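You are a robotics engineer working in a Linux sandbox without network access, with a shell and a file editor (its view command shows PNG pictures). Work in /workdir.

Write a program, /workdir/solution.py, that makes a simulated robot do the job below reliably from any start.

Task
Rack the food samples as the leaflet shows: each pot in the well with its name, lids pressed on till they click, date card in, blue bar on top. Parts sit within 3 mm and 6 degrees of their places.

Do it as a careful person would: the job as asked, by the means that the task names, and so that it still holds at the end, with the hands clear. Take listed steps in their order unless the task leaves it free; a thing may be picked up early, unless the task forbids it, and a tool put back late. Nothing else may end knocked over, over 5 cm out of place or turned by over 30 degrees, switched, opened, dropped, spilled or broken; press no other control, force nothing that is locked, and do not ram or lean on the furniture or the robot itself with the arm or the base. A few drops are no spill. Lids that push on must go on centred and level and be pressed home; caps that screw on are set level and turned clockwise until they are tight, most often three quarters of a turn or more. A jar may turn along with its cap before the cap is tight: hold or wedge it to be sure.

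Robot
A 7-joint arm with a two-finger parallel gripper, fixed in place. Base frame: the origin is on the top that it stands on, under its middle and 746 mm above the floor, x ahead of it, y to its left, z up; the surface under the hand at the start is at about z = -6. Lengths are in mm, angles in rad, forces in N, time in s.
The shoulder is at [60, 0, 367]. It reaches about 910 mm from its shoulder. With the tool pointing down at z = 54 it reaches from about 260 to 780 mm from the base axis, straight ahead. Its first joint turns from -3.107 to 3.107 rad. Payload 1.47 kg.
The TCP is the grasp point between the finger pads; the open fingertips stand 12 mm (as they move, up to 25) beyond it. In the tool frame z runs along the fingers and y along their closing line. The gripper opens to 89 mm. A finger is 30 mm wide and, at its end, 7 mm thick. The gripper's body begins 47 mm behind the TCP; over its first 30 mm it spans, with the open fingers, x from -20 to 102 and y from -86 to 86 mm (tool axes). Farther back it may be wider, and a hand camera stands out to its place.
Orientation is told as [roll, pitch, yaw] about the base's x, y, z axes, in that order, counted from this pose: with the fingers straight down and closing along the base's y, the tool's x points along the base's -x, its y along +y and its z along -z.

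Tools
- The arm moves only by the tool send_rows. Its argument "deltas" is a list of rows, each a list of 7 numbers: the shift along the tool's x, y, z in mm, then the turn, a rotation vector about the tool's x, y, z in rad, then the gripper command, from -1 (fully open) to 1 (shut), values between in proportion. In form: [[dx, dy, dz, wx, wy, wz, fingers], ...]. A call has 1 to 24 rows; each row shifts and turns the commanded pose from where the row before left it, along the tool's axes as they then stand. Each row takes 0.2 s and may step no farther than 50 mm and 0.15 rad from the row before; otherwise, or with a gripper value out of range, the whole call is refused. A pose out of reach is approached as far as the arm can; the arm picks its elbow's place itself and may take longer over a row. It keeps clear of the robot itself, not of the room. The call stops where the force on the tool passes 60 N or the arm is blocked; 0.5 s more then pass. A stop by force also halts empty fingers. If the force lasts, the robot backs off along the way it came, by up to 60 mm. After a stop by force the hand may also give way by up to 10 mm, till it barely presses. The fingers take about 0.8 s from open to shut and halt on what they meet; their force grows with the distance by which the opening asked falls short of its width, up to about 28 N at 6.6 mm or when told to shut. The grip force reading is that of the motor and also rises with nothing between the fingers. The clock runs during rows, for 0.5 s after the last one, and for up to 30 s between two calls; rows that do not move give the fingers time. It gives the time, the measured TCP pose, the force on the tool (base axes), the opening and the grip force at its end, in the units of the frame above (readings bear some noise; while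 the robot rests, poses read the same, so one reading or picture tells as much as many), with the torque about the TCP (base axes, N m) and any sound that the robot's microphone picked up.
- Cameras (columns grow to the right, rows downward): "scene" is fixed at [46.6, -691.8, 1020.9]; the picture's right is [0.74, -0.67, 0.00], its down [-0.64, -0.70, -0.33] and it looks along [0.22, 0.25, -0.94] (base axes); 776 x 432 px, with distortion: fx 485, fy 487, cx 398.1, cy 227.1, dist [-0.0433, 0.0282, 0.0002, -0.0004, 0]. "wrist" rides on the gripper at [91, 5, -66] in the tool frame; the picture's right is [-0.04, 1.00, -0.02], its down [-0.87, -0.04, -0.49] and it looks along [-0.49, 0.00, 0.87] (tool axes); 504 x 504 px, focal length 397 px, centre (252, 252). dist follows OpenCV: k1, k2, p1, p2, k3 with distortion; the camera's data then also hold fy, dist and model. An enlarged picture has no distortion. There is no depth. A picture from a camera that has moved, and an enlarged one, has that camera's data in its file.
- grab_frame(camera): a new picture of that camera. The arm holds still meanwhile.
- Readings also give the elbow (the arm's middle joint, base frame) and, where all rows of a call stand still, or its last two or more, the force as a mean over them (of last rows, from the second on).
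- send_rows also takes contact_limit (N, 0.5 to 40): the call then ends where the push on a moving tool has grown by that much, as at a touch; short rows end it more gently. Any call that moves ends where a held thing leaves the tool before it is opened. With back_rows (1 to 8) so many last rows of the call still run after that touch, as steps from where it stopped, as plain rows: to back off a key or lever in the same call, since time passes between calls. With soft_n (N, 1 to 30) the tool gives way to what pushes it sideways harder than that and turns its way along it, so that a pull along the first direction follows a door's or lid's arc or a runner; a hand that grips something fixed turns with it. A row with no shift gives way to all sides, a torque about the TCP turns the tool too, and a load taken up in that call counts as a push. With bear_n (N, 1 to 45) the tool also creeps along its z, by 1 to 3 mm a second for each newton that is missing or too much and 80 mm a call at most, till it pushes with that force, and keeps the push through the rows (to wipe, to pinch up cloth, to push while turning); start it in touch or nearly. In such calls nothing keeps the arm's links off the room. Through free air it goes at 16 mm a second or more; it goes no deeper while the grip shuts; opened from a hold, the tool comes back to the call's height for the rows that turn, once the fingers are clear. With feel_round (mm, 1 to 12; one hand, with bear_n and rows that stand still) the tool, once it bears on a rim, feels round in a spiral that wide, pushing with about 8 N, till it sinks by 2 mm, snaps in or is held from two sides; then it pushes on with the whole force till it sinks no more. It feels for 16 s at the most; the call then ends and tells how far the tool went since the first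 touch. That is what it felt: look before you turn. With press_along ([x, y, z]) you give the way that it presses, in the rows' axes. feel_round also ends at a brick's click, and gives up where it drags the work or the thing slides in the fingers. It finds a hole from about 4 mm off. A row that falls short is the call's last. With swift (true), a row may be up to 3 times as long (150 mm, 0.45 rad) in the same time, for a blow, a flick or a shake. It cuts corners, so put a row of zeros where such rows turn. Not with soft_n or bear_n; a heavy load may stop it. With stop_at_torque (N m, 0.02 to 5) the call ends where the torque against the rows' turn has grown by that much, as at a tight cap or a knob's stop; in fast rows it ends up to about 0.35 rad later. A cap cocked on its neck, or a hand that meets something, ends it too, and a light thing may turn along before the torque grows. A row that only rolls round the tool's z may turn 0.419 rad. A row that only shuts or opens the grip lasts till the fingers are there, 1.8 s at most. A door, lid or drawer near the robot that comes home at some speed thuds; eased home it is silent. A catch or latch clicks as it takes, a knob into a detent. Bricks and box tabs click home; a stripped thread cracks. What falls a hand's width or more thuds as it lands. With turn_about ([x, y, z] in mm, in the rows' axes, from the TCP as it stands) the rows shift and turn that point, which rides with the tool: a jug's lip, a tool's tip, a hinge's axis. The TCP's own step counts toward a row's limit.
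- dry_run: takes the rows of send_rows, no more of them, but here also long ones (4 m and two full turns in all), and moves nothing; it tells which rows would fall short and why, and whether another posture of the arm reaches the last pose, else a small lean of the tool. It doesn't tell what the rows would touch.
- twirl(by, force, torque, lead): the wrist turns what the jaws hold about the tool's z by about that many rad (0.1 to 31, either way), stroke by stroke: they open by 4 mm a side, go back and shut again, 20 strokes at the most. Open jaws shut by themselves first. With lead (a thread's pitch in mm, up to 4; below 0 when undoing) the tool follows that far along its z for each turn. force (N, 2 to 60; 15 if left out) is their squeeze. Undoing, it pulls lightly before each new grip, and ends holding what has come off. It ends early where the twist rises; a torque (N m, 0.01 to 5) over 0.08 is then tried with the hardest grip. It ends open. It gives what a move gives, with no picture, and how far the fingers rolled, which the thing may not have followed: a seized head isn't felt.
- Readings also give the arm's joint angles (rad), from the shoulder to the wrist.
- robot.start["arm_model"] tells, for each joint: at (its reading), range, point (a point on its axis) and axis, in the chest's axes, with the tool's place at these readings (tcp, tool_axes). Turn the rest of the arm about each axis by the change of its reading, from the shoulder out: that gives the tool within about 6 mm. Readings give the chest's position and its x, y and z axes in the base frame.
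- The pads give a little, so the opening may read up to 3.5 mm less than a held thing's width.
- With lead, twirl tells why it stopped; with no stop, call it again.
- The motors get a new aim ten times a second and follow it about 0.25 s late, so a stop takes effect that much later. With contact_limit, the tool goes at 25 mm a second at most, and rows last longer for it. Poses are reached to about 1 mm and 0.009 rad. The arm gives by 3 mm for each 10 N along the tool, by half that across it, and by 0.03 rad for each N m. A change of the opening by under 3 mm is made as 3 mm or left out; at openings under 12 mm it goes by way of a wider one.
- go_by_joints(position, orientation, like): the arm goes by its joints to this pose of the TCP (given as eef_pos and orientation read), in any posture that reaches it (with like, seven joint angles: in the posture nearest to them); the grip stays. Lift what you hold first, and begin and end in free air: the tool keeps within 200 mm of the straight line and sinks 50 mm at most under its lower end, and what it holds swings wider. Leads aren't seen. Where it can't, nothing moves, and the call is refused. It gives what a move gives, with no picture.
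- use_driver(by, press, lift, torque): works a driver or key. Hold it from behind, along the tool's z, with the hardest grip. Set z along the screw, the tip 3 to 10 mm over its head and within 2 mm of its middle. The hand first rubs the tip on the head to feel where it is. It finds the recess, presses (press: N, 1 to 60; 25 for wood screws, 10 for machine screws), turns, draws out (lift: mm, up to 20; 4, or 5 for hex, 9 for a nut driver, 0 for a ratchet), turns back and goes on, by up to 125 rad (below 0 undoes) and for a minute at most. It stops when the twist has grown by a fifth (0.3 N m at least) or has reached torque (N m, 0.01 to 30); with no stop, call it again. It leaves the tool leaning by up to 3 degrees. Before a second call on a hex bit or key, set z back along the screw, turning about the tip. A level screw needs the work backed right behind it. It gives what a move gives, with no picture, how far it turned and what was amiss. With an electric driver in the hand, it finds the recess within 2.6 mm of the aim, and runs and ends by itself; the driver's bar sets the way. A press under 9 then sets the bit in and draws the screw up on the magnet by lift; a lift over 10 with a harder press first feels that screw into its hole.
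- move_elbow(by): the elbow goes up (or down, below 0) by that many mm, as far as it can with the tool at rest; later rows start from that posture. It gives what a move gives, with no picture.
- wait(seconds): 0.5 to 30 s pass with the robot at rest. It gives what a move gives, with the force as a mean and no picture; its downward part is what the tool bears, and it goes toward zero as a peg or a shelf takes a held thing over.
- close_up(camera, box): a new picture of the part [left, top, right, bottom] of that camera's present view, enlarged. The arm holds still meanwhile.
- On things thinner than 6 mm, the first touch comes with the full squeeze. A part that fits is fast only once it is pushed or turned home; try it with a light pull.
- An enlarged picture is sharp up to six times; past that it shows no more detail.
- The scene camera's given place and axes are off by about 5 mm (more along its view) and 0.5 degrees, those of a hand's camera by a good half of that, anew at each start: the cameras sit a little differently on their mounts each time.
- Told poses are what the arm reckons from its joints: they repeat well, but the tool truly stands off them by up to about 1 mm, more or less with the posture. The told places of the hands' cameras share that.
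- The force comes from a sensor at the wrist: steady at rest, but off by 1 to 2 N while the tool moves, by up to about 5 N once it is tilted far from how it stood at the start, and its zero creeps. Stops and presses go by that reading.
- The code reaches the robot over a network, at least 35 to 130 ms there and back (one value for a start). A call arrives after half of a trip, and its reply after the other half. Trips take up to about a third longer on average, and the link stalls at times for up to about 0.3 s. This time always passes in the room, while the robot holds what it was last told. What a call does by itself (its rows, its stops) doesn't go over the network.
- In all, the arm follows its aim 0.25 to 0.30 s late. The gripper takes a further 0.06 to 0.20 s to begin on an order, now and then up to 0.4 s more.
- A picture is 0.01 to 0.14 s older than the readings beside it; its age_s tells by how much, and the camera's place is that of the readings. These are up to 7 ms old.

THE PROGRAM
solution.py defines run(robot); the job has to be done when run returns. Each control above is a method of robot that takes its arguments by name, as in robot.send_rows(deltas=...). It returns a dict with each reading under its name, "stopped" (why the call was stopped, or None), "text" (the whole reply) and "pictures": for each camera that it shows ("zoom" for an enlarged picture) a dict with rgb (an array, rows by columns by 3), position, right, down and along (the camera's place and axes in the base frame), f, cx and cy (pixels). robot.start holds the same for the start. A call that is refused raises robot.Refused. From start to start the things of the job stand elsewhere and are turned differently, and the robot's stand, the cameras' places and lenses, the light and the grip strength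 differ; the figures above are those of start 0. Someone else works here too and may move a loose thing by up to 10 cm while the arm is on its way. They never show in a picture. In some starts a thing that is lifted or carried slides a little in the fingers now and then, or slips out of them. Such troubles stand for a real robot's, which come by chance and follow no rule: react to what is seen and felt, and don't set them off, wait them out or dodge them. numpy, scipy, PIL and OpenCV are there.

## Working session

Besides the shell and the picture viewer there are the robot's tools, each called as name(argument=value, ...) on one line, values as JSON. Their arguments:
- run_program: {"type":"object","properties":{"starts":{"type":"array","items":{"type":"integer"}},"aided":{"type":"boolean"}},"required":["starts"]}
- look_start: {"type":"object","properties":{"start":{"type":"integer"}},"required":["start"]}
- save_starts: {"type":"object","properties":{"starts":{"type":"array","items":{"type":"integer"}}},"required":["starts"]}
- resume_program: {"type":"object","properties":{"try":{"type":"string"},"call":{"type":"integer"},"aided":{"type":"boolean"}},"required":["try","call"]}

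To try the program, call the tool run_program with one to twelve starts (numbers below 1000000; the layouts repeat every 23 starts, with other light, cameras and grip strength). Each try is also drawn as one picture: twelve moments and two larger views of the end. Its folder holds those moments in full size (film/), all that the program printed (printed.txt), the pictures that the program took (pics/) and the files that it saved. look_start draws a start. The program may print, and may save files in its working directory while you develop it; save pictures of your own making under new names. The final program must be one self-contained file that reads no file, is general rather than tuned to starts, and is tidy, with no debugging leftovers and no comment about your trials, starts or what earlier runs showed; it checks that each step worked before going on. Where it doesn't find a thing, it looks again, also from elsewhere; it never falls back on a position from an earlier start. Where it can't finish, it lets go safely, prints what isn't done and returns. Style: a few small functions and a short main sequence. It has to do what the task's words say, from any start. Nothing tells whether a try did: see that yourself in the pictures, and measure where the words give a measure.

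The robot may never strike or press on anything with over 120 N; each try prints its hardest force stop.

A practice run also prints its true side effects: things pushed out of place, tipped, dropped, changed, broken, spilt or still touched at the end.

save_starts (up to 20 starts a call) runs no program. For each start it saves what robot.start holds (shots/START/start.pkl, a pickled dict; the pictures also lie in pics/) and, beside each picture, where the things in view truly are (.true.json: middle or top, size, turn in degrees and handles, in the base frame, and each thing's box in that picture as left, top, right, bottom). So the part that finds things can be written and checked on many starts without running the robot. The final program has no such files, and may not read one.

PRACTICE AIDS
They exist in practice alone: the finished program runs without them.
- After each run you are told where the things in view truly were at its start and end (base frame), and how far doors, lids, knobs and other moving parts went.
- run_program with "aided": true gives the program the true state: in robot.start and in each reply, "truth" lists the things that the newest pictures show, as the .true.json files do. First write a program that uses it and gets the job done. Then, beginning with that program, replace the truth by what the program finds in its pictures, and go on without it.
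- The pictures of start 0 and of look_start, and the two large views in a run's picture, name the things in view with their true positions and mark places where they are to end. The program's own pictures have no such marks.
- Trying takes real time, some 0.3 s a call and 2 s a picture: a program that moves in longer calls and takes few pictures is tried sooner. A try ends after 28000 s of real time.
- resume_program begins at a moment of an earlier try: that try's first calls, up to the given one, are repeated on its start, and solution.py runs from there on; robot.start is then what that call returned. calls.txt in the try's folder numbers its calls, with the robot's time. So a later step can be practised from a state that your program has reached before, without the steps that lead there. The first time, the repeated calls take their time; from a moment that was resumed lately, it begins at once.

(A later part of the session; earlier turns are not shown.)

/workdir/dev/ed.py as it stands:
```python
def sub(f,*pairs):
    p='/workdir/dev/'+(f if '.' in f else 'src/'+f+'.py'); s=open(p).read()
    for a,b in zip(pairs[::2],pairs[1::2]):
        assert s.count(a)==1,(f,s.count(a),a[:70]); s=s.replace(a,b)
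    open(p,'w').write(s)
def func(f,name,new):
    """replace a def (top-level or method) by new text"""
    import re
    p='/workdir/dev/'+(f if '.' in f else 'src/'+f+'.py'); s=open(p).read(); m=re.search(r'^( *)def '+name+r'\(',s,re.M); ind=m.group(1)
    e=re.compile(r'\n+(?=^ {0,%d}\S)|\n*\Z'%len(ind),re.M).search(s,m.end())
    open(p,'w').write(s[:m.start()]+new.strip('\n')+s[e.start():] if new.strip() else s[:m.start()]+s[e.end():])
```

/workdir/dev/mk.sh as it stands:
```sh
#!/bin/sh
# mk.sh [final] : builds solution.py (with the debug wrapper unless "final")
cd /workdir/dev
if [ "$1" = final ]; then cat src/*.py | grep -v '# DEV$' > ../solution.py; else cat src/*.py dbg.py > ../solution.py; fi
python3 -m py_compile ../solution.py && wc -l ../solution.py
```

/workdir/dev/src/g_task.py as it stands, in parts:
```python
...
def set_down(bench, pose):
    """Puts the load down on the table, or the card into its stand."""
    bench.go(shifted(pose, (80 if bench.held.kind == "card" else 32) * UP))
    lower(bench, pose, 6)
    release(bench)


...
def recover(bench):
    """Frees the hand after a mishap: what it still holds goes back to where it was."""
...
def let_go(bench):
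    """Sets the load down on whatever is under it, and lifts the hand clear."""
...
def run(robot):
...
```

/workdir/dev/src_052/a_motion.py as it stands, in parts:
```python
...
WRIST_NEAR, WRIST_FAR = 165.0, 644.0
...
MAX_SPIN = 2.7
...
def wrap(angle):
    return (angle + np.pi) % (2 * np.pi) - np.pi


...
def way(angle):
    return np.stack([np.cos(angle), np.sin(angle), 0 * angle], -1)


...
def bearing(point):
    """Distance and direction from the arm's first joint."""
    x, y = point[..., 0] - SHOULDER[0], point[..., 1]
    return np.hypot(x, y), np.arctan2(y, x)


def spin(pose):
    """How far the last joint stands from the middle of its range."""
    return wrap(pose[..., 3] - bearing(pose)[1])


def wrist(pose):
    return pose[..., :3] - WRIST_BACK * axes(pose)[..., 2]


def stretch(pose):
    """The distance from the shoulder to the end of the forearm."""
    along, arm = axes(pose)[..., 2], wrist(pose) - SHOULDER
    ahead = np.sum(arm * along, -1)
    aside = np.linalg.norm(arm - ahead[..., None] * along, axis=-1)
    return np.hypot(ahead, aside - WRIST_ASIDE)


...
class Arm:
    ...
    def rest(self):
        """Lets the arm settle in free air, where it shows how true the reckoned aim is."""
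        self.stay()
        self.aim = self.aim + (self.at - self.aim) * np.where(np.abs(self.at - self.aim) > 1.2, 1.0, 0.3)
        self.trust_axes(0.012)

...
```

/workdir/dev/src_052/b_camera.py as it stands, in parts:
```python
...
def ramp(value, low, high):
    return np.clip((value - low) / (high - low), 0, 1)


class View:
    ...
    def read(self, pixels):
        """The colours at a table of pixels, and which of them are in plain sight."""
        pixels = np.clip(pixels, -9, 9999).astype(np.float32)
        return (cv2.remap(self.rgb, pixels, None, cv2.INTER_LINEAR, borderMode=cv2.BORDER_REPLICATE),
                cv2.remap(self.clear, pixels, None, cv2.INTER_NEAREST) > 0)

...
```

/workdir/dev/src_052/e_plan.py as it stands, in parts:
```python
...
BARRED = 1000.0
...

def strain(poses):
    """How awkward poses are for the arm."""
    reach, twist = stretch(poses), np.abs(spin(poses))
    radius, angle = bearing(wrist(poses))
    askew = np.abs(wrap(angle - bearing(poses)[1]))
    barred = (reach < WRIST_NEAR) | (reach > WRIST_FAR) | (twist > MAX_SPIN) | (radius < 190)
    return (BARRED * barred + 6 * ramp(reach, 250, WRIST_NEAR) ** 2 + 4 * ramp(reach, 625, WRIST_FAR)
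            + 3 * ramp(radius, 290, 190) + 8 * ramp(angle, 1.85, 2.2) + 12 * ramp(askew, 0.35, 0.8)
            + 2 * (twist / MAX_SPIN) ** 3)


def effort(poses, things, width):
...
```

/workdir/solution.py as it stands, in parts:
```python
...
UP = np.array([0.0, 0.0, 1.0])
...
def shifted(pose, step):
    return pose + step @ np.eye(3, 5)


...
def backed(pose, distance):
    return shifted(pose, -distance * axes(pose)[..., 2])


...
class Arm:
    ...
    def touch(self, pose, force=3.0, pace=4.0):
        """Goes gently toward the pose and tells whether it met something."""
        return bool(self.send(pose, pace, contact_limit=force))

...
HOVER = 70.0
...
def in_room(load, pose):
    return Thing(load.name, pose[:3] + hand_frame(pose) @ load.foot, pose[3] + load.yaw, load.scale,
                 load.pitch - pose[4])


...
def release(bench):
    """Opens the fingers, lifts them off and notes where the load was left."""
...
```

```bash
cd /workdir/dev; cat src/g_task.py
```

```text
# ---------------------------------------------------------------- taking and placing

# Where a thing ends on the rack: the height of its foot, and the height at which it first meets its seat.
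SEATS = {"pot": (11.0, BLOCK_TOP), "lid": (57.0, 67.0), "card": (11.0, SLOT[2]), "bar": (69.0, 89.0)}
# How far under a thing's width the fingers are told to shut: the pots are thin and crack in a hard grip.
SQUEEZE = {"pot": 4.5, "lid": 6.0, "card": 9.0, "bar": 8.0}
# The share of its outline that a thing has to show where it is expected.
LEAST_MATCH = {"pot": 0.45, "lid": 0.55, "card": 0.68, "bar": 0.58}
# Offsets at which a seat is tried, along the thing's x and y.
PROBES = [(0, 0), (0, 0), (-2, 0), (2, 0), (0, 1), (0, -1), (-3.5, 0), (3.5, 0)]
# The hand's pitch before and after it turns a thing by a quarter.
RIGHTING = (0.85 - QUARTER, 0.85)
PRESS = 46.0
TRIES = 12


def pull_out(bench, pot):
    """If a lying pot is hard to get at from its sides, takes it by its ends and draws it to a better place."""
    arm, others, length = bench.arm, bench.besides(pot), pot.scale * SOLIDS["pot"][0][6]
    sides, ends = (backed(np.array([[*pot.middle, yaw, pitch] for yaw, pitch in product(yaws, PITCHES)]), 18)
                   for yaws in pot.yaw + np.array([[0, np.pi], [-QUARTER, QUARTER]]))
    costs = effort(ends, others, length + 16) + 5 * np.abs(ends[:, 4])
    pose, steps = ends[np.argmin(costs)], np.arange(0.0, 100.0, 15.0)[:, None, None] * way(HEADINGS)
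    after = effort(shifted(sides[:, None, None], steps), others, jaws_for(pot, WIDE)).min(0)
    room = np.minimum(room_at(pot.middle + steps, others), 40)
    drawing = effort(shifted(pose, steps), others, length + 16) + 5 * np.maximum(room[0] - room, 0)
    totals = after + np.maximum.accumulate(drawing) + np.linalg.norm(steps, axis=-1) / 20
    if totals.min() + 12 > min(after[0, 0], BARRED):
        return
    arm.grip(length + 16)
    bench.ease_elbow(pose)
    bench.go(backed(pose, HOVER))
    if not arm.touch(pose, 8.0, 5.0):
        arm.grip(length - SQUEEZE["pot"])
        arm.touch(shifted(pose, steps.reshape(-1, 3)[np.argmin(totals)] + 2 * UP), 8.0)
        arm.grip(length + 16)
        pot.foot = pot.foot + (arm.at - pose[:3]) * [1, 1, 0]
    arm.send(backed(arm.pose, HOVER), 15.0)


def approach(bench, thing, seat, caution):
    """Comes over a thing and measures it there, till it lies as expected. Gives the plan for taking it."""
    bench.arm.grip(jaws_for(thing, WIDE))
    for doubt in (0.08, 0.0, -0.06, -0.06):
        load, grasp, onward = plan_grasp(thing, seat, bench.besides(thing), caution)
        thing.vain_grasps += [grasp] * (caution > 1)
        bench.ease_elbow(grasp)
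        bench.go(backed(grasp, HOVER))
        before, view = replace(thing), bench.look()
        if not recognise(bench, thing, [view], LEAST_MATCH[thing.kind] + doubt):
            search(bench, thing)
        elif np.linalg.norm(thing.foot - before.foot) < 8 and thing.pitch == before.pitch:
            thing.fallen = thing.pitch != 0 or thing.kind == "lid" and is_hollow(view, thing)
            leans = thing.kind in ROUND and room_at(thing.foot, bench.besides(thing)) < jaws_for(thing, -3) / 2
            poses = grasps_of(thing, load, int(np.cos(grasp[3] - thing.yaw) < 0))
            return load, poses[np.argmax(np.cos(poses[:, 3] - grasp[3]))], None if thing.fallen or leans else onward
    raise Trouble(f"the {thing.name} could not be measured")


def reach_round(bench, thing, grasp):
    """Lowers the open fingers round a thing."""
    arm = bench.arm
    if clearance(grasp, bench.besides(thing), arm.width) < 0:
        arm.grip(jaws_for(thing, NARROW))
    arm.move(backed(grasp, HOVER - 10))
    arm.touch(grasp, 8.0, 5.0)
    if arm.short_of(grasp) > 4.5:
        raise Trouble(f"the fingers did not get round the {thing.name}")


def is_in_place(bench, thing):
    """Whether a thing, or the card's stand, is still where it was measured, now that the fingers are round it."""
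    thing = bench.named("stand")[0] if thing.kind == "card" else thing
    found, match = best_fit(thing, [bench.look()], (8, 8, 0, 0.15 * thing.has_sides), (10, 6, 3, 1.5), [bench.rack])
    L("  -> in place", thing.name, _f(thing.local(found.foot)), round(match, 2), _err(thing))  # DEV
    return match > 0.3 and np.linalg.norm(found.foot - thing.foot) < 5


def take(bench, thing, load, grasp):
    """Closes the fingers on a thing and lifts it off its place."""
    arm, width = bench.arm, jaws_for(thing, 0)
    if thing.kind == "pot" and load.local(-fingertip(width) * UP)[2] < 22:  # a pot is slimmer below its collar
        width -= 2.8
    if arm.grip(max(width - SQUEEZE[thing.kind], 0)) > width + 3 or not arm.holds:
        raise Trouble(f"the {thing.name} is not between the fingers")
    bench.held, bench.load, bench.grasp = thing, load, grasp
    bench.things.remove(thing)
    thing.vain_grasps.clear()
    lifted = shifted(grasp, (24 if thing.kind == "card" else 5) * UP)
    outward = max(-np.tan(grasp[4]), 0) * way(grasp[3])  # fingers that lean back may be under the robot's stand
    arm.move([lifted, shifted(lifted, (HANGS[thing.kind] + 5) * (UP + outward))], 8.0)


def lower(bench, pose, slack, force=4.0):
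    """Lowers the load to a pose, or up to the slack below it, till it rests. The card bears only a light touch."""
    bench.arm.touch(shifted(pose, -slack * UP), 2.0 if bench.held.kind == "card" else force, 2.5)
    if not bench.arm.holds:
        raise Trouble(f"the {bench.held.name} has slipped out")


def release(bench):
    """Opens the fingers, lifts them off and notes where the load was left."""
    pose = bench.arm.pose
    bench.held.settle(in_room(bench.load, pose))
    bench.things.append(bench.held)
    bench.arm.grip(jaws_for(bench.held, 6))
    bench.held = bench.load = None
    bench.arm.send(backed(pose, HOVER), 15.0)
    bench.arm.rest()


def set_down(bench, pose):
    """Puts the load down on the table, or the card into its stand."""
    bench.go(shifted(pose, (80 if bench.held.kind == "card" else 32) * UP))
    lower(bench, pose, 6)
    release(bench)


def stand_aside(bench):
    """Stands the load on a free place; a fallen one is righted there by quarter turns, each with a new grip."""
    thing = bench.held
    lean = QUARTER * np.sign(bench.load.pitch) * (thing.pitch != 0 and not -0.7 < bench.load.pitch < 0.75)
    pitches = RIGHTING if lean > -1 else RIGHTING[::-1]
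    quarters = int(lean != 0) if thing.pitch else 2 * thing.fallen
    loads = [grip_on(thing, pitch) for pitch in pitches[2 - quarters:]]
    holds = [(bench.load, lean)] + [(load, load.pitch - pitch) for load in loads for pitch in pitches]
    place, heading = free_spot(np.r_[thing.foot[:2], bench.rack.foot[2]], holds, bench.things)
    poses = [resting(load, place, heading, lean) for load, lean in holds]
    set_down(bench, poses[0])
    for load, grasp, pose in zip(loads, poses[1::2], poses[2::2]):
        bench.arm.grip(jaws_for(thing, WIDE))
        bench.ease_elbow(grasp)
        bench.go(backed(grasp, HOVER))
        reach_round(bench, thing, grasp)
        take(bench, thing, load, grasp)
        set_down(bench, pose)
    thing.foot[2] = place[2]


def line_up(bench, place, heading):
    """Measures the rack from close above it, and a lid or the card in the hand. Gives the pose that seats the load."""
    view, pose, kind = bench.look(), bench.arm.pose, bench.held.kind
    if follow_rack(bench, [view]) < 0.4:
        raise Trouble("the rack is not where it was")
    if kind == "lid":
        bench.load = in_hand(held_lid(in_room(bench.load, pose), view), pose)
    if kind == "card":
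        bench.load = in_hand(held_card(in_room(grip_on(bench.held, bench.grasp[4]), pose), view), pose)
    seat = seat_of(bench.held, bench.rack, place)
    return poses_for(bench.load, seat.foot, nearest_turn(seat.yaw, heading))


def is_home(bench, place, pose):
    """Whether the load is down in its seat. If the hand stands high, the camera tells: the load may have slid."""
    above, kind = bench.arm.at[2] - pose[2], bench.held.kind
    limit = 12.0 if kind in ("pot", "card") else 3.5
    if above < limit or kind in ("lid", "card"):
        return -4.5 < above < limit
    seat, view = seat_of(bench.held, bench.rack, place), bench.look()
    guesses = [seat.nudged([0, 0, z - SEATS[kind][0], 0, 0, 0]) for z in SEATS[kind]]
    deep, high = (refine(guess, [view], (1, 1, 0, 0, 0, 0), (3, 1.5), bench.things)[1] for guess in guesses)
    return deep > max(high, LEAST_MATCH[kind])


def push_in(bench, place, pose):
    """Lowers the load gently, then firmly, then feeling round, and tells whether it came home."""
    lower(bench, pose, 8)
    home = is_home(bench, place, pose)
    if home or bench.held.kind == "card":
        return home
    lower(bench, pose, 3, 10.0)
    if is_home(bench, place, pose):
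        return True
    bench.arm.feel_round()
    return is_home(bench, place, pose)


def insert(bench, place, pose):
    """Brings the load over its seat and lowers it till it rests at the right depth."""
    arm, kind = bench.arm, bench.held.kind
    high = pose[2] + bench.rack.scale * np.diff(SEATS[kind])[0] + HANGS[kind] + 7
    bench.go(raised_to(pose, high))
    for x, y in PROBES if kind == "card" else PROBES[:2]:
        pose = shifted(line_up(bench, place, pose[3]), turn(pose[3]) @ [x, y, 0])
        arm.move(raised_to(pose, high), 10.0)
        if push_in(bench, place, pose):
            return
        arm.send(raised_to(arm.pose, high), 10.0)
    raise Trouble(f"the {bench.held.name} did not go in")


def recover(bench):
    """Frees the hand after a mishap: what it still holds goes back to where it was."""
    arm, thing = bench.arm, bench.held
    if thing and arm.holds:
        arm.send(backed(arm.pose, 40), 15.0)
        arm.rest()
        set_down(bench, bench.grasp)
    elif thing:
        release(bench)
        thing.fallen = True
    else:
        arm.grip(arm.reply["opening"] + 12)
        arm.send(backed(arm.pose, 40), 15.0)
        arm.rest()


def seat_of(thing, rack, place):
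    yaw = nearest_turn(rack.yaw + QUARTER, thing.yaw) if thing.kind == "bar" else rack.yaw
    return Thing(thing.name, rack.at([*place[:2], SEATS[thing.kind][0]]), yaw, rack.scale)


def as_seated(bench, thing, place, views):
    """Fits a thing at its place in the rack. Gives it as found, as it should sit, and the match of its outline."""
    follow_rack(bench, views)
    seat = seat_of(thing, bench.rack, place)
    found, match = best_fit(seat, views, (2, 2, 0, 0), (3.5, 2, 1.2), bench.besides(thing))
    return found, seat, match


def shows_seated(bench, thing, place, views):
    """Whether the views show the thing sitting at its place in the rack."""
    found, seat, match = as_seated(bench, thing, place, views)
    L("  -> seated", thing.name, _f(seat.local(found.foot)[:2]), round(match, 2), round(min(unlikeness(view, found) for view in views)) if thing.kind == "pot" else '')  # DEV
    return (match > LEAST_MATCH[thing.kind] and np.linalg.norm(found.foot - seat.foot) < 4.5
            and (thing.kind != "pot" or min(unlikeness(view, found) for view in views) < 20))


def bring(bench, thing, place):
    """Puts a thing at its place (x, y on the rack), and tries again after a mishap."""
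    caution = 1.0
    for _ in range(TRIES):
        try:
            if thing.kind == "pot" and thing.pitch > 1.3:
                pull_out(bench, thing)
            load, grasp, onward = approach(bench, thing, seat_of(thing, bench.rack, place), caution)
            reach_round(bench, thing, grasp)
            if caution < 3 and not thing.fallen and not is_in_place(bench, thing):
                raise Trouble(f"the {thing.name} has been moved")
            take(bench, thing, load, grasp)
            if onward is None:
                stand_aside(bench)
                caution = 0.5
                continue
            insert(bench, place, onward)
            release(bench)
            if shows_seated(bench, thing, place, [bench.look()]):
                thing.foot[2] = seat_of(thing, bench.rack, place).foot[2]
                return
            thing.fallen = True
        except Trouble:
            recover(bench)
            caution += 1
        views = search(bench, bench.rack)
        if thing.kind != "pot" and shows_seated(bench, thing, place, views):  # from afar a wedged pot looks seated
            thing.settle(seat_of(thing, bench.rack, place))
            return
        thing.foot[2] = bench.rack.foot[2]
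        search(bench, thing)
    raise Trouble(f"the {thing.name} is not in its place")


def press(bench, lid):
    """Presses a lid with the shut fingers, harder and harder, till it clicks or bears the full force."""
    arm, top = bench.arm, lid.at([0, 0, 13.5])
    tips = [Thing("lid", -fingertip(0.0) * UP - [15 * np.sign(pitch), 0, 0], pitch=pitch) for pitch in PITCHES[4:13]]
    poses = np.vstack([poses_for(tip, top, HEADINGS) for tip in tips])
    pose = poses[np.argmin(effort(poses, bench.besides(lid), 0.0) + 15 * np.abs(poses[:, 4]) + 5 * (poses[:, 4] != 0)
                           + 0.2 * np.abs(spin(poses) - spin(arm.pose)))]
    arm.grip(0.0)
    bench.go(shifted(pose, 14 * UP))
    arm.touch(shifted(pose, 5 * UP))
    pose, depth, pace = arm.pose, 9.0, 0.45  # slowly: a lid that is struck clicks before it is down
    while depth < 47 and not arm.send(shifted(pose, -depth * UP), pace):
        force = np.array(arm.reply["ft_force"])
        if force[2] > PRESS or arm.reply.get("heard"):
            break
        pose[:2] += 0.12 * force[:2]  # give way sideways, so as not to drag the rack
        depth, pace = depth + (2.5 if force[2] < 30 else 1.2), 0.9
    arm.stay()
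    arm.send(shifted(pose, HOVER * UP), 12.0)


def rack_up(bench, thing, place):
    bring(bench, thing, place)
    bench.rack.contents.append(thing)


def close_pot(bench, pot, lid):
    """Sets a lid on a pot and clicks it home; a lid that does not click is set on anew."""
    bench.arm.sounds = ""
    for _ in range(3):
        bring(bench, lid, bench.rack.local(pot.foot))
        if "snap" not in bench.arm.sounds:
            press(bench, lid)
        if "snap" in bench.arm.sounds:
            bench.rack.contents.append(lid)
            return follow_rack(bench, [bench.look()])
    raise Trouble(f"the lid of the {pot.name} did not click")


def steady(bench, card, limit):
    """If the card's middle leans out by more than the limit, stands it up and fences it in till it is at rest."""
    arm = bench.arm
    for _ in range(5):
        grasp = plan_grasp(card, card, bench.besides(card))[1]
        bench.ease_elbow(grasp)
        bench.go(backed(grasp, HOVER))
        found, seat, _ = as_seated(bench, card, SLOT, [bench.look()])
        L("  -> steady", _f(seat.local(found.middle)[:2]), [u["tilt"] for u in _S["truth"] if "date" in u["name"]])  # DEV
        if abs(seat.local(found.middle)[1]) * card.scale < limit:
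            return
        arm.grip(jaws_for(card, 13))
        if not arm.touch(grasp, 8.0, 5.0):
            arm.grip(arm.grip(0.0) + 3.5)
            arm.stay(4)
        arm.send(backed(grasp, HOVER), 8.0)


def let_go(bench):
    """Sets the load down on whatever is under it, and lifts the hand clear."""
    if bench.held:
        depth = in_room(bench.load, bench.arm.pose).foot[2] - bench.rack.foot[2]
        bench.arm.touch(shifted(bench.arm.pose, -depth * UP))
        release(bench)
    bench.arm.touch(backed(bench.arm.pose, HOVER), 10.0)


def run(robot):
    bench, left = Bench(robot), ["pots", "lids", "date card", "bar"]
    try:
        foods = find_rack(bench)
        survey(bench)
        for food, well in zip(foods, WELLS):
            rack_up(bench, *bench.named(food), well)
        left.remove("pots")
        for food, lid in zip(foods, bench.named("lid")):
            close_pot(bench, *bench.named(food), lid)
        left.remove("lids")
        search(bench, bench.rack)
        rack_up(bench, *bench.named("card"), SLOT)
        steady(bench, *bench.named("card"), 1.5)
        left.remove("date card")
        rack_up(bench, *bench.named("bar"), WELLS[2])
        steady(bench, *bench.named("card"), 2.9)
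        search(bench, bench.rack)
    except (Trouble, robot.Refused) as trouble:
        print(f"Stopped: {trouble}. Not done: {', '.join(left)}.")
        let_go(bench)
```

```bash
cd /workdir/dev; cat src/a_motion.py; cat src/f_bench.py
```

```text
"""Racks the food samples: pots into their wells, lids clicked on, date card in, keeper bar on top.

Lengths are in mm. A pose of the hand is (x, y, z, heading, pitch): the hand camera stands out toward
the heading, the fingers lean that way by the pitch, and their closing line is always level.
"""
from dataclasses import dataclass, field, replace
from itertools import combinations, product

import cv2
import numpy as np
from scipy import ndimage
from scipy.optimize import least_squares, linear_sum_assignment
from scipy.sparse.csgraph import dijkstra
from scipy.spatial import cKDTree
from scipy.spatial.transform import Rotation

# ---------------------------------------------------------------- the robot

SHOULDER = np.array([60.0, 0.0, 367.0])
WRIST_BACK, WRIST_ASIDE = 247.0, 76.0
WRIST_NEAR, WRIST_FAR = 165.0, 644.0
FULL_OPEN = 88.9
MAX_SPIN = 2.7
QUARTER = np.pi / 2
UP = np.array([0.0, 0.0, 1.0])


class Trouble(Exception):
    """A step did not work."""


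def wrap(angle):
    return (angle + np.pi) % (2 * np.pi) - np.pi


def nearest_turn(yaw, near):
    """The yaw or its opposite, whichever is nearer to another."""
    return near + wrap(2 * (yaw - near)) / 2


def way(angle):
    return np.stack([np.cos(angle), np.sin(angle), 0 * angle], -1)


def turn(yaw, pitch=0.0, roll=0.0):
    angles = np.stack(np.broadcast_arrays(roll, pitch, yaw), -1)
    return Rotation.from_euler("xyz", angles.reshape(-1, 3)).as_matrix().reshape(*angles.shape, 3)


def axes(pose):
    """The tool's axes (columns) at one pose or at many."""
    return turn(pose[..., 3], -pose[..., 4], np.pi)


def bearing(point):
    """Distance and direction from the arm's first joint."""
    x, y = point[..., 0] - SHOULDER[0], point[..., 1]
    return np.hypot(x, y), np.arctan2(y, x)


def spin(pose):
    """How far the last joint stands from the middle of its range."""
    return wrap(pose[..., 3] - bearing(pose)[1])


def wrist(pose):
    return pose[..., :3] - WRIST_BACK * axes(pose)[..., 2]


def stretch(pose):
    """The distance from the shoulder to the end of the forearm."""
    along, arm = axes(pose)[..., 2], wrist(pose) - SHOULDER
    ahead = np.sum(arm * along, -1)
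    aside = np.linalg.norm(arm - ahead[..., None] * along, axis=-1)
    return np.hypot(ahead, aside - WRIST_ASIDE)


def shifted(pose, step):
    return pose + step @ np.eye(3, 5)


def raised_to(pose, height):
    return shifted(pose, (height - pose[2]) * UP)


def backed(pose, distance):
    return shifted(pose, -distance * axes(pose)[..., 2])


def sweep(start, end, count=20):
    """Poses from start to end round the base, the last joint keeping off its stop."""
    ends = [np.r_[bearing(p), p[2], spin(p), p[4]] for p in (start, end)]
    reach, angle, z, twist, pitch = np.linspace(*ends, count).T
    return np.c_[SHOULDER[0] + reach * np.cos(angle), reach * np.sin(angle), z, angle + twist, pitch]


class Arm:
    """Turns poses into rows and keeps the last readings."""

    def __init__(self, robot):
        self.robot = robot
        self.width = FULL_OPEN
        self.sounds = ""
        self.note(robot.start, resync=True)

    def note(self, reply, resync=False):
        self.reply = reply
        self.sounds += str(reply.get("heard", ""))
        self.at = np.array(reply["eef_pos"], float)
        self.axes = turn(*reply["orientation"][::-1]) @ np.diag([-1.0, 1.0, -1.0])
        if resync:
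            self.aim, self.aim_axes = self.at, self.axes
        elif reply["stopped"]:
            self.aim = self.at
            self.trust_axes(0.0 if "measured" in reply["stopped"] else 0.015)
        return reply["stopped"]

    @property
    def pose(self):
        yaw, pitch, _ = Rotation.from_matrix(self.axes).as_euler("ZYX")
        return np.r_[self.at, yaw, -pitch]

    @property
    def holds(self):
        return self.reply["opening"] > self.width + (1.5 if self.width else 0.2)

    @property
    def is_twisted(self):
        """Whether the elbow has drifted aside or the wrist has turned over."""
        joints = np.abs(self.reply["joint angles"])
        return joints[2] > 0.9 or joints[4] > 1.2

    def short_of(self, pose):
        return np.linalg.norm(self.at - pose[:3])

    def row(self, step=(0, 0, 0), twist=(0, 0, 0)):
        return [float(v) for v in (*step, *twist, 1 - 2 * self.width / FULL_OPEN)]

    def rows_to(self, poses, pace):
        """The rows through these poses, and the aim after each."""
        rows, aims, at, now = [], [], self.aim, self.aim_axes
        for pose in np.atleast_2d(poses):
            step, twist = pose[:3] - at, Rotation.from_matrix(now.T @ axes(pose)).as_rotvec()
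            count = 1 + int(max(np.linalg.norm(step) / pace, np.linalg.norm(twist) / 0.145))
            for _ in range(count):
                rows.append(self.row(now.T @ step / count, twist / count))
                at, now = at + step / count, now @ Rotation.from_rotvec(twist / count).as_matrix()
                aims.append((at, now))
        return rows, aims

    def send(self, poses, pace=40.0, **options):
        """Moves through the poses; gives the reason of a stop, if there was one."""
        rows, aims = self.rows_to(poses, pace)
        for first in range(0, len(rows), 24):
            self.aim, self.aim_axes = aims[first:first + 24][-1]
            stopped = self.note(self.robot.send_rows(deltas=rows[first:first + 24], **options))
            if stopped or self.short_of(self.aim) > 20:
                break
        return self.reply["stopped"]

    def move(self, poses, pace=40.0):
        """A move through free air, which has to arrive."""
        goal = np.atleast_2d(poses)[-1]
        if not self.send(poses, pace) and 3 < self.short_of(goal) < 30:
            self.rest()
            self.send(goal, pace)
        if self.reply["stopped"] or self.short_of(goal) > 6:
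            raise Trouble(f"the hand did not arrive ({self.note(self.reply, resync=True) or 'out of reach'})")

    def touch(self, pose, force=3.0, pace=4.0):
        """Goes gently toward the pose and tells whether it met something."""
        return bool(self.send(pose, pace, contact_limit=force))

    def stay(self, count=1, **options):
        return self.note(self.robot.send_rows(deltas=[self.row()] * count, **options))

    def rest(self):
        """Lets the arm settle in free air, where it shows how true the reckoned aim is."""
        self.stay()
        self.aim = self.aim + (self.at - self.aim) * np.where(np.abs(self.at - self.aim) > 1.2, 1.0, 0.3)
        self.trust_axes(0.012)

    def trust_axes(self, limit):
        if np.abs(self.axes - self.aim_axes).max() > limit:
            self.aim_axes = self.axes

    def feel_round(self):
        """Bears down lightly and feels round for a seat."""
        self.stay(3, bear_n=6, feel_round=4, press_along=(-UP @ self.axes).tolist())
        self.note(self.reply, resync=True)

    def grip(self, width):
        """Sets the fingers and gives the opening that they came to."""
        self.width = min(width, FULL_OPEN)
        self.stay()
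        return self.reply["opening"]

    def unwind(self, pose):
        """Goes to a pose in free air in the plain posture, elbow up, or else as near to it as it can."""
        like = [float(bearing(pose)[1]), 0.0, 0.0, 1.8, 0.0, 1.0, float(-spin(pose))]
        angles = Rotation.from_matrix(axes(pose) @ np.diag([-1.0, 1.0, -1.0])).as_euler("xyz")
        try:
            reply = self.robot.go_by_joints(position=pose[:3].tolist(), orientation=angles.tolist(), like=like)
        except self.robot.Refused:
            self.send(sweep(self.pose, pose)[1:])
            return self.note(self.reply, resync=True)
        self.aim, self.aim_axes = pose[:3], axes(pose)
        self.note(reply)



# ---------------------------------------------------------------- the robot at its table


class Bench:
    """The arm, its camera, and what is known of the things on the table."""

    def __init__(self, robot):
        self.arm, self.mount, self.white = Arm(robot), np.zeros(6), 1.0
        self.things, self.rack, self.earlier = [Thing("robot", np.zeros(3))], None, []
        self.held = self.load = self.grasp = None
        camera = robot.start["pictures"]["wrist"]
        self.eye, self.gaze = np.array([camera["position"] - self.arm.at, camera["along"]]) @ self.arm.axes

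    def named(self, *names):
        return [thing for thing in self.things if thing.name in names]

    def besides(self, thing):
        return [other for other in self.things if other is not thing]

    def look(self, box=None):
        self.arm.rest()
        if box is None:
            picture = self.arm.robot.grab_frame(camera="wrist")["pictures"]["wrist"]
        else:
            picture = self.arm.robot.close_up(camera="wrist", box=box)["pictures"]["zoom"]
        return View(dict(picture, tcp=self.arm.at), self.arm.axes, self.arm.reply["opening"], self.mount, self.white)

    def sight(self, point, distance, heading, pitch):
        """The pose that puts a point in the middle of the picture."""
        pose = np.r_[point, heading, pitch]
        return shifted(pose, -axes(pose) @ (self.eye + distance * self.gaze))

    def look_down(self, point, height, outward=0.0):
        """A view of a point from as straight above as is easy for the arm, or from that much farther out."""
        radius, angle = np.clip(bearing(point), [230, -2.3], [800, 1.8])
        aside = radius - np.clip(np.clip(radius, 440, 700) + outward, 440, 700)
        pitch = np.arctan2(-self.gaze[0], self.gaze[2]) + np.arctan2(aside, height)
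        if self.arm.at[2] < 300:
            self.go(self.perch(self.arm.at))
        self.swing(self.sight(SHOULDER * [1, 1, 0] + radius * way(angle), np.hypot(height, aside), angle, pitch))
        return self.look()

    def go(self, goal):
        """Moves to a pose clear of all things; close to the robot's plate it goes straight out and in."""
        stops, width = [self.arm.pose, goal], self.arm.reply["opening"]
        if self.load and self.load.kind == "bar":
            stops[1:1] = [way_out(pose, self.things, width, self.load) for pose in stops]
        elif np.linalg.norm((goal - stops[0])[:2]) > 40:
            if self.load and self.load.kind in ROUND:
                poses = low_carry(*stops, self.things, self.load, self.rack.foot[2])
                return self.arm.move(route(poses, self.things, width, self.load), 48.0)
            stops[1:1] = [off_base(pose, self.things, width, self.load) for pose in stops if bearing(pose)[0] < 220]
        legs = [route(leg, self.things, width, self.load) for leg in map(sweep, stops, stops[1:])]
        self.arm.move(np.vstack(legs), 48.0)

    def swing(self, goal):
        """Goes to a high pose by the joints, through a nearer one if the wall is in the way."""
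        path = sweep(self.arm.pose, drawn_in(goal, self.things))
        inner = drawn_in(path, self.things)
        apart = np.linalg.norm(inner - path, axis=1)
        if apart.max() > 20:
            self.arm.unwind(inner[np.argmax(apart)])
        self.arm.unwind(path[-1])

    def perch(self, near):
        """An easy pose above all things."""
        angle = np.clip(bearing(near)[1], -2.0, 1.7)
        return drawn_in(np.r_[SHOULDER + 510 * way(angle) - 22 * UP, angle, 0.0], self.things)

    def ease_elbow(self, toward):
        """Puts the arm into its plain posture, if it is high up or twisted."""
        if self.arm.at[2] < 300 and self.arm.is_twisted:
            self.go(self.perch(self.arm.at))
        if self.arm.at[2] > 300:
            self.swing(self.perch(toward))


def find_rack(bench):
    """Finds and measures the rack, and reads which food each well is for."""
    bench.arm.move(raised_to(bench.arm.pose, 350))
    start = bearing(bench.arm.pose)[1]
    for angle in sorted(np.arange(-2.0, 1.9, 0.4), key=lambda angle: abs(angle - 0.7 * start)):
        rack = spot_rack(bench.look_down(SHOULDER + 440 * way(angle), 700))
        if rack is None:
            continue
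        middle = rack.at(WELLS[2])
        views = [bench.look_down(middle, 650), bench.look_down(middle, 450)]
        for twist in (-2.1, -0.7, 0.7, 2.1):
            bench.swing(bench.sight(middle, 300, bearing(middle)[1] + twist, 0.0))
            views.append(bench.look())
        rack, mount, match = calibrate(views, rack)
        if match > 0.85:
            bench.rack, bench.mount, bench.white = rack, mount, white_of(views[1], rack)
            bench.things.append(rack)
            return read_strips(views, rack, bench.white)
    raise Trouble("the rack was not found")


def overview(bench, shift=0.0):
    """Views from above all round the rack."""
    places = [(0, -150), (-330, -130), (-330, 130), (0, 170), (300, 130), (300, -150)]
    return [bench.look_down(bench.rack.at([x * (1 + shift), y * (1 + shift), 0]), 600) for x, y in places]


def survey(bench):
    """Notes where the loose things are, and the leaflet with the wall behind it."""
    wanted = [*FOODS, *["lid"] * 5, "stand", "bar"]
    for shift in (0.0, 0.5, -0.4):
        views = overview(bench, shift)
        bench.earlier += views
        if not bench.named("leaflet"):
            leaflet = spot_leaflet(views, bench.rack)
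            bench.things += [leaflet, Thing("wall", leaflet.foot, leaflet.yaw)]
        for kind in ("lid", "bar", "pot", "stand"):
            for thing in spot(views, bench.rack, kind, bench.things):
                if thing.name in wanted:
                    wanted.remove(thing.name)
                    bench.things.append(thing)
        if not wanted:
            bench.things.append(card_in(*bench.named("stand"), bench.rack))
            return
    raise Trouble("not found: " + ", ".join(wanted))


def recognise(bench, thing, views, least=None):
    """Measures a thing wherever the views show it standing, the card by its stand.

    With a least match, it is also tried as it was last seen.
    """
    if thing.kind == "card":
        stand, = bench.named("stand")
        seen = recognise(bench, stand, views, least)
        thing.settle(card_in(stand, bench.rack))
        return seen
    fixed = [other for other in bench.besides(thing) if other.kind in ("robot", "rack", "leaflet", thing.kind)]
    for found in spot(views, bench.rack, thing.kind, fixed, [(SURE - least, thing)] if least else []):
        if found.name == thing.name:
            thing.settle(found)
            return True
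    return False


def close_ups(bench, point):
    """Enlarged views of a point from four sides."""
    for left, outward in ((-190, 0), (0, -200), (190, 0), (0, 200)):
        view = bench.look_down(point + turn(bearing(point)[1]) @ [-40, left, 0], 450, outward)
        corner = np.clip(view.project(point).astype(int) - 126, 0, 252)
        yield bench.look(np.r_[corner, corner + 252].tolist())


def recognise_fallen(bench, thing, views, least):
    """Measures a pot or lid however it lies, by close looks at the likeliest places, and then its neighbours."""
    others, table, results = bench.besides(thing), bench.rack.foot[2], [(0.0, thing)]

    def mapped(some):
        return {view: clues(view, bench.earlier, thing, table) for view in some}

    for _, guess in spot_fallen(mapped(views), thing, table, others)[:3]:
        results.append(likeliest_pose(mapped(close_ups(bench, guess.middle)), thing, guess.middle, table, others))
        L("!! fallen", thing.name, round(_, 2), _err(guess), round(results[-1][0], 2), _err(results[-1][1]))  # DEV
        if results[-1][0] > SURELY_FALLEN:
            break
    score, found = min(results, key=best_first)
    if score > least:
        thing.settle(found)
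        for other in others:
            if other.kind in GRIPS and other not in bench.rack.contents and other.distance(thing.middle) < 200:
                recognise(bench, other, views)
    return score > least


def search(bench, thing):
    """Looks for a thing from above its last place, then all round. Gives the views that show it."""
    views, rolls = [bench.look_down(thing.foot, 450)], thing.kind in ROUND
    if not (rolls and thing.fallen) and recognise(bench, thing, views):
        return views
    bench.arm.grip(FULL_OPEN)
    for shift, least in ((0.0, SURELY_FALLEN), (0.5, PERHAPS_FALLEN)):
        views += overview(bench, shift)
        if (not thing.fallen and recognise(bench, thing, views)
                or rolls and recognise_fallen(bench, thing, views[1:], least)
                or thing.fallen and recognise(bench, thing, views)):
            return views
    raise Trouble(f"the {thing.name} was not found")


def follow_rack(bench, views):
    """Follows small shifts of the rack, which stands loose on the table. Gives how well it matches the views."""
    hiding = bench.things + [in_room(load, bench.arm.pose) for load in [bench.load] if load]
    found, match = refine(bench.rack, views, (3, 3, 0, 0.02, 0, 0), hiding=hiding)
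    if match > 0.75:
        bench.rack.settle(found)
    return match
```

```bash
cd /workdir/dev; cat t50.py; cat t75.py; cat ed.py; diff -r src src_052
```

```text
"""kinematic dry run of the whole job: least clearances of all commanded paths. usage: t50.py ROUNDS"""
import lib,collections,traceback
from lib import *
lib.L=lambda *a:0; lib._f=lib._err=lambda *a:0; lib._S={'truth':[]}
class FArm(Arm):
    def __init__(s): s.width=FULL_OPEN; s.sounds=''; s.reply={'opening':FULL_OPEN,'stopped':None,'joint angles':[0]*7,'ft_force':[0,0,0],'heard':'snap'}; s.put(np.r_[500,0,500,0,0.]); s.log=[]
    def put(s,p): s.at=s.aim=p[:3].copy(); s.axes=s.aim_axes=axes(p)
    def send(s,poses,pace=40,**o):
        P=np.vstack([s.pose,poses]); P[:,3]=np.unwrap(P[:,3])
        Q=np.vstack([np.linspace(a,b,3+int(np.linalg.norm(a[:3]-b[:3])/8))[1:] for a,b in zip(P,P[1:])]); b=s.bench
        who='>'.join([f.name for f in traceback.extract_stack() if f.name in('approach','reach_round','take','release','set_down','insert','press','steady','look_down','ease_elbow','unwind','lower')])
        for t in b.things:
            if t is b.target and ('reach' in who or 'release' in who or 'press' in who or 'steady' in who): continue
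            c=clearance(Q,[t],s.reply['opening']); s.log.append((c.min(),who,t.kind,b.target.kind,Q[np.argmin(c)].round(1)))
        s.log.append((650-stretch(Q).max(),who,'FAR',b.target.kind,Q[np.argmax(stretch(Q))].round(1)))
        s.log.append((stretch(Q).min()-150,who,'NEAR',b.target.kind,Q[np.argmin(stretch(Q))].round(1)))
        s.put(P[-1])
        if 'press' in who: s.sounds+='snap'
    def stay(s,*a,**k): pass
    def unwind(s,p): s.send(sweep(s.pose,p)[1:]); s.reply['joint angles'][2]=0
    def grip(s,w):
        s.width=w; s.reply['opening']=w+3 if sys._getframe(1).f_code.co_name=='take' else w; return s.reply['opening']
def one(job):
    run,seed=job; rng=np.random.default_rng(seed*1000+int(run[9:]))
    p=next(p for p in pickle.load(open(f'/workdir/runs/{run}/looks.pkl','rb')) if len(p['things'])>15)
    b=Bench.__new__(Bench); b.arm=FArm(); b.arm.bench=b; b.things=[Thing(**t) for t in p['things']]; b.rack,=b.named('rack'); b.held=b.load=None
    b.eye,b.gaze=np.array([91,5,-66.]),np.array([-.49,0,.87]); b.look=lambda:None
    def recognise(bench,t,views,least=None):
        if seed and least and t.kind in ROUND and rng.random()<.25:
            for _ in range(30):
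                f=t.foot+rng.uniform(50,100)*way(rng.uniform(0,7))
                if room_at(f+5*UP,bench.besides(t))>45 and room_at(f+80*UP,bench.besides(t))>20: t.foot=f; return False
        b.arm.reply['joint angles'][2]=1.0*(rng.random()<.15)
        return True
    def lower(bench,pose,*a): bench.arm.send(pose)
    lib.recognise=recognise; lib.lower=lower; lib.is_hollow=lambda *a:False; lib.is_in_place=lib.shows_seated=lambda *a:True; lib.follow_rack=lambda *a:1
    lib.held_lid=lib.held_card=lambda t,v:t
    lib.as_seated=lambda bench,t,pl,v:(t.nudged([0,3*(rng.random()<.5),0,0,0,0]),t,1)
    try:
        for f,w in zip(FOODS,WELLS): b.target,=b.named(f); rack_up(b,b.target,w)
        for f,l in zip(FOODS,rng.permutation(b.named('lid'))): b.target=l; close_pot(b,*b.named(f),l)
        search(b,b.rack); b.target,=b.named('card'); rack_up(b,b.target,SLOT); steady(b,b.target,1.5)
        b.target,=b.named('bar'); rack_up(b,b.target,WELLS[2]); b.target,=b.named('card'); steady(b,b.target,2.9); search(b,b.rack)
    except Trouble as e: b.arm.log.append((-99,str(e)[:10],'-',b.target.kind,np.r_[b.target.foot,bearing(b.target.foot)[0]].round()))
    return [(*r,f'L{int(run[9:])%23}.{seed}') for r in b.arm.log if r[0]<(12 if r[2] in('card','leaflet','wall') else 4)]
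if __name__=='__main__':
    runs={int(r[9:])%23:r for r in surveys('03[6-9]_*')+surveys('040_*')}
    R=sum(pmap(one,[(r,s) for s in range(*map(int,sys.argv[1:])) for r in runs.values()]),[]); G=collections.defaultdict(list)
    for r in R: G[r[1:4]].append(r)
    print(len(runs),'layouts')
    for k,v in sorted(G.items(),key=lambda kv:min(r[0] for r in kv[1]))[:32]:
        w=min(v,key=lambda r:r[0]); print(round(w[0]),*k,len(v),w[5],*w[4].tolist())
# free_spot for righting, in all layouts and stages
import lib
from lib import *
def one(run):
    out=[]; P=pickle.load(open(f'/workdir/runs/{run}/looks.pkl','rb')); rng=np.random.default_rng(int(run[9:]))
    A=[p for p in P if p['tag']=='recognise' and len(p['things'])>16]
    for p,name in ((A[0],'stew'),(A[len(A)//2],'lid')):
        th=[Thing(**t) for t in p['things']]; rack=th[1]; t=[t for t in th if t.name==name][-1]; th.remove(t)
        for near in (t.foot,rack.at([rng.uniform(-150,150),130,0])):
            if name=='lid': loads=[grip_on(t,p) for p in RIGHTING]; holds=[(grip_on(t,0.),0.)]
            else: t.pitch=QUARTER; loads=[grip_on(t,RIGHTING[1])]; holds=[(grip_on(t,QUARTER),QUARTER)]
            holds+=[(l,l.pitch-p) for l in loads for p in RIGHTING]; t0=time.time()
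            pl,h=free_spot(np.r_[near[:2],rack.foot[2]],holds,th); dt=time.time()-t0
            Q=[resting(l,pl,h,le) for l,le in holds]
            g=min((clearance(backed(q,d),[o],jaws_for(t,11)),o.name) for q in Q for d in(0,35,70) for o in th)
            out.append((round(sum(effort(q,th,jaws_for(t,8)) for q in Q)),int(run[9:])%23,name,round(g[0]),g[1],round(bearing(pl)[0]),round(float(wrap(h-bearing(pl)[1])),1),round(np.linalg.norm(pl-near)),round(dt,1)))
    return out
runs={int(r[9:])%23:r for r in surveys('03[6-9]_*')+surveys('040_*')}
R=sorted(sum(pmap(one,list(runs.values())),[]),reverse=True)
for r in R[:14]: print(*r)
print(len(R),'gap pct',np.percentile([r[3] for r in R],[5,25,50]),'dist',np.percentile([r[7] for r in R],[50,90]))
def sub(f,*pairs):
    p='/workdir/dev/'+(f if '.' in f else 'src/'+f+'.py'); s=open(p).read()
    for a,b in zip(pairs[::2],pairs[1::2]):
        assert s.count(a)==1,(f,s.count(a),a[:70]); s=s.replace(a,b)
    open(p,'w').write(s)
def func(f,name,new):
    """replace a def (top-level or method) by new text"""
    import re
    p='/workdir/dev/'+(f if '.' in f else 'src/'+f+'.py'); s=open(p).read(); m=re.search(r'^( *)def '+name+r'\(',s,re.M); ind=m.group(1)
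    e=re.compile(r'\n+(?=^ {0,%d}\S)|\n*\Z'%len(ind),re.M).search(s,m.end())
    open(p,'w').write(s[:m.start()]+new.strip('\n')+s[e.start():] if new.strip() else s[:m.start()]+s[e.end():])
diff -r src/d_find.py src_052/d_find.py
163,166c163,166
<     """Whether a lid shows the broad shade of its inner wall, and so lies upside down."""
<     *inner, rim = (view.colours(lid.at(circle(13.2 * UP, radius)[0]))[0][:, 0] for radius in (17.0, 19.0, 22.8))
<     L("  -> hollow", _f(np.percentile(np.max(inner, 0) / rim, [10, 25, 50]), 2))  # DEV
<     return np.percentile(np.max(inner, 0) / rim, 25) < 0.74
---
>     """Whether a lid shows its shaded inner wall, and so lies upside down."""
>     inner, rim = (view.colours(lid.at(circle(13.2 * UP, radius)[0]))[0].sum(1) for radius in (18.5, 22.8))
>     L("  -> hollow", _f(np.percentile(inner / rim, [10, 25, 50]), 2))  # DEV
>     return np.percentile(inner / rim, 25) < 0.66
```

```bash
cd /workdir/dev; python3 - <<'E'
from ed import *
func('e_plan','strain','''
def strain(poses):
    """How awkward poses are for the arm."""
    radius, angle = bearing(wrist(poses))
    askew = wrap(bearing(poses)[1] - angle)
    reach, twist = stretch(poses), np.maximum(np.abs(spin(poses)), np.abs(spin(poses) + askew))
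    barred = (reach < WRIST_NEAR) | (reach > WRIST_FAR) | (twist > MAX_SPIN) | (radius < 190)
    return (BARRED * barred + 6 * ramp(reach, 250, WRIST_NEAR) ** 2 + 4 * ramp(reach, 625, WRIST_FAR)
            + 3 * ramp(radius, 290, 190) + 8 * ramp(angle, 1.85, 2.2) + 12 * ramp(np.abs(askew), 0.35, 0.8)
            + 2 * (twist / MAX_SPIN) ** 3)
''')
sub('g_task',
'''    outward = max(-np.tan(grasp[4]), 0) * way(grasp[3])  # fingers that lean back may be under the robot's stand
''',
'''    inward = grasp[4] * np.cos(spin(grasp)) < 0  # fingers that lean toward the base may be under the robot's plate
    outward = -np.tan(grasp[4]) * inward * way(grasp[3])
''',
'''        arm.rest()
        set_down(bench, bench.grasp)
''',
'''        arm.rest()
        try:
            set_down(bench, bench.grasp)
        except Trouble:
            let_go(bench)
            thing.fallen = True
''')
s=open('src/g_task.py').read()
i=s.index('def let_go'); j=s.index('def run(')
lg=s[i:j]; s=s[:i]+s[j:]
k=s.index('def recover(')
s=s[:k]+lg+s[k:]
open('src/g_task.py','w').write(s)
E
./mk.sh final; (python3 t50.py 0 1; python3 t75.py) 2>&1 | tail -50
```

```text
1653 ../solution.py
23 layouts
-49 approach>ease_elbow>unwind wall pot 2 L21.0 498.2 -1.8 499.4 -0.0 0.0
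-1 press pot lid 115 L7.0 374.8 65.6 82.9 -0.5 0.0
2 insert>lower pot lid 115 L7.0 509.8 -23.7 75.7 -0.6 0.0
2 reach_round leaflet pot 1 L22.0 840.3 -297.1 53.4 -0.8 0.9
2 take robot pot 1 L21.0 168.9 23.3 65.9 0.0 -0.8
7 take leaflet pot 1 L22.0 840.3 -297.1 55.9 -0.8 0.9
38 18 lid -5 rack 553 1.2 152 1.9
38 18 lid -5 rack 553 1.2 87 1.9
38 0 lid -2 rack 425 2.0 58 1.9
22 22 lid 14 lid 300 1.2 425 1.9
22 22 lid 14 lid 300 1.2 328 1.9
16 15 lid 8 rack 377 -1.2 438 1.9
16 15 lid 8 rack 377 -1.2 298 1.9
15 13 lid -1 rack 611 1.4 39 1.9
14 2 lid 11 rice 390 2.1 159 1.9
14 2 lid 11 rice 390 2.1 108 1.9
10 8 lid 12 rack 448 -0.9 86 1.9
8 13 lid 3 rack 617 1.4 324 1.9
8 8 lid 21 peas 405 -1.5 237 2.0
8 7 lid 10 rack 482 -0.8 169 1.9
92 gap pct [ 3.55 12.75 17.5 ] dist [328.  462.2]
```

```bash
cd /workdir/dev; python3 - <<'E'
from ed import *
func('g_task','let_go','''
def let_go(bench):
    """Sets the load down on whatever is under it, and lifts the hand clear."""
    arm = bench.arm
    if bench.held:
        if arm.holds:
            arm.touch(shifted(arm.pose, (bench.rack.foot - in_room(bench.load, arm.pose).foot) * UP))
        release(bench)
    arm.touch(backed(arm.pose, HOVER), 10.0)
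''')
E
./mk.sh final; awk 'length>120' ../solution.py | wc -l; grep -n 'DEV\|\bL(\|_S\[\|open(\|pickle\|truth' ../solution.py; python3 smoke.py 2>&1 | tail -5; python3 -m pyflakes ../solution.py 2>&1 | head; cp ../solution.py solution_058.py; rm -rf src_058; cp -r src src_058
```

```text
1654 ../solution.py
0
Stopped: the rice is not in its place. Not done: pots, lids, date card, bar.
smoke done
python3.13: No module named pyflakes
```

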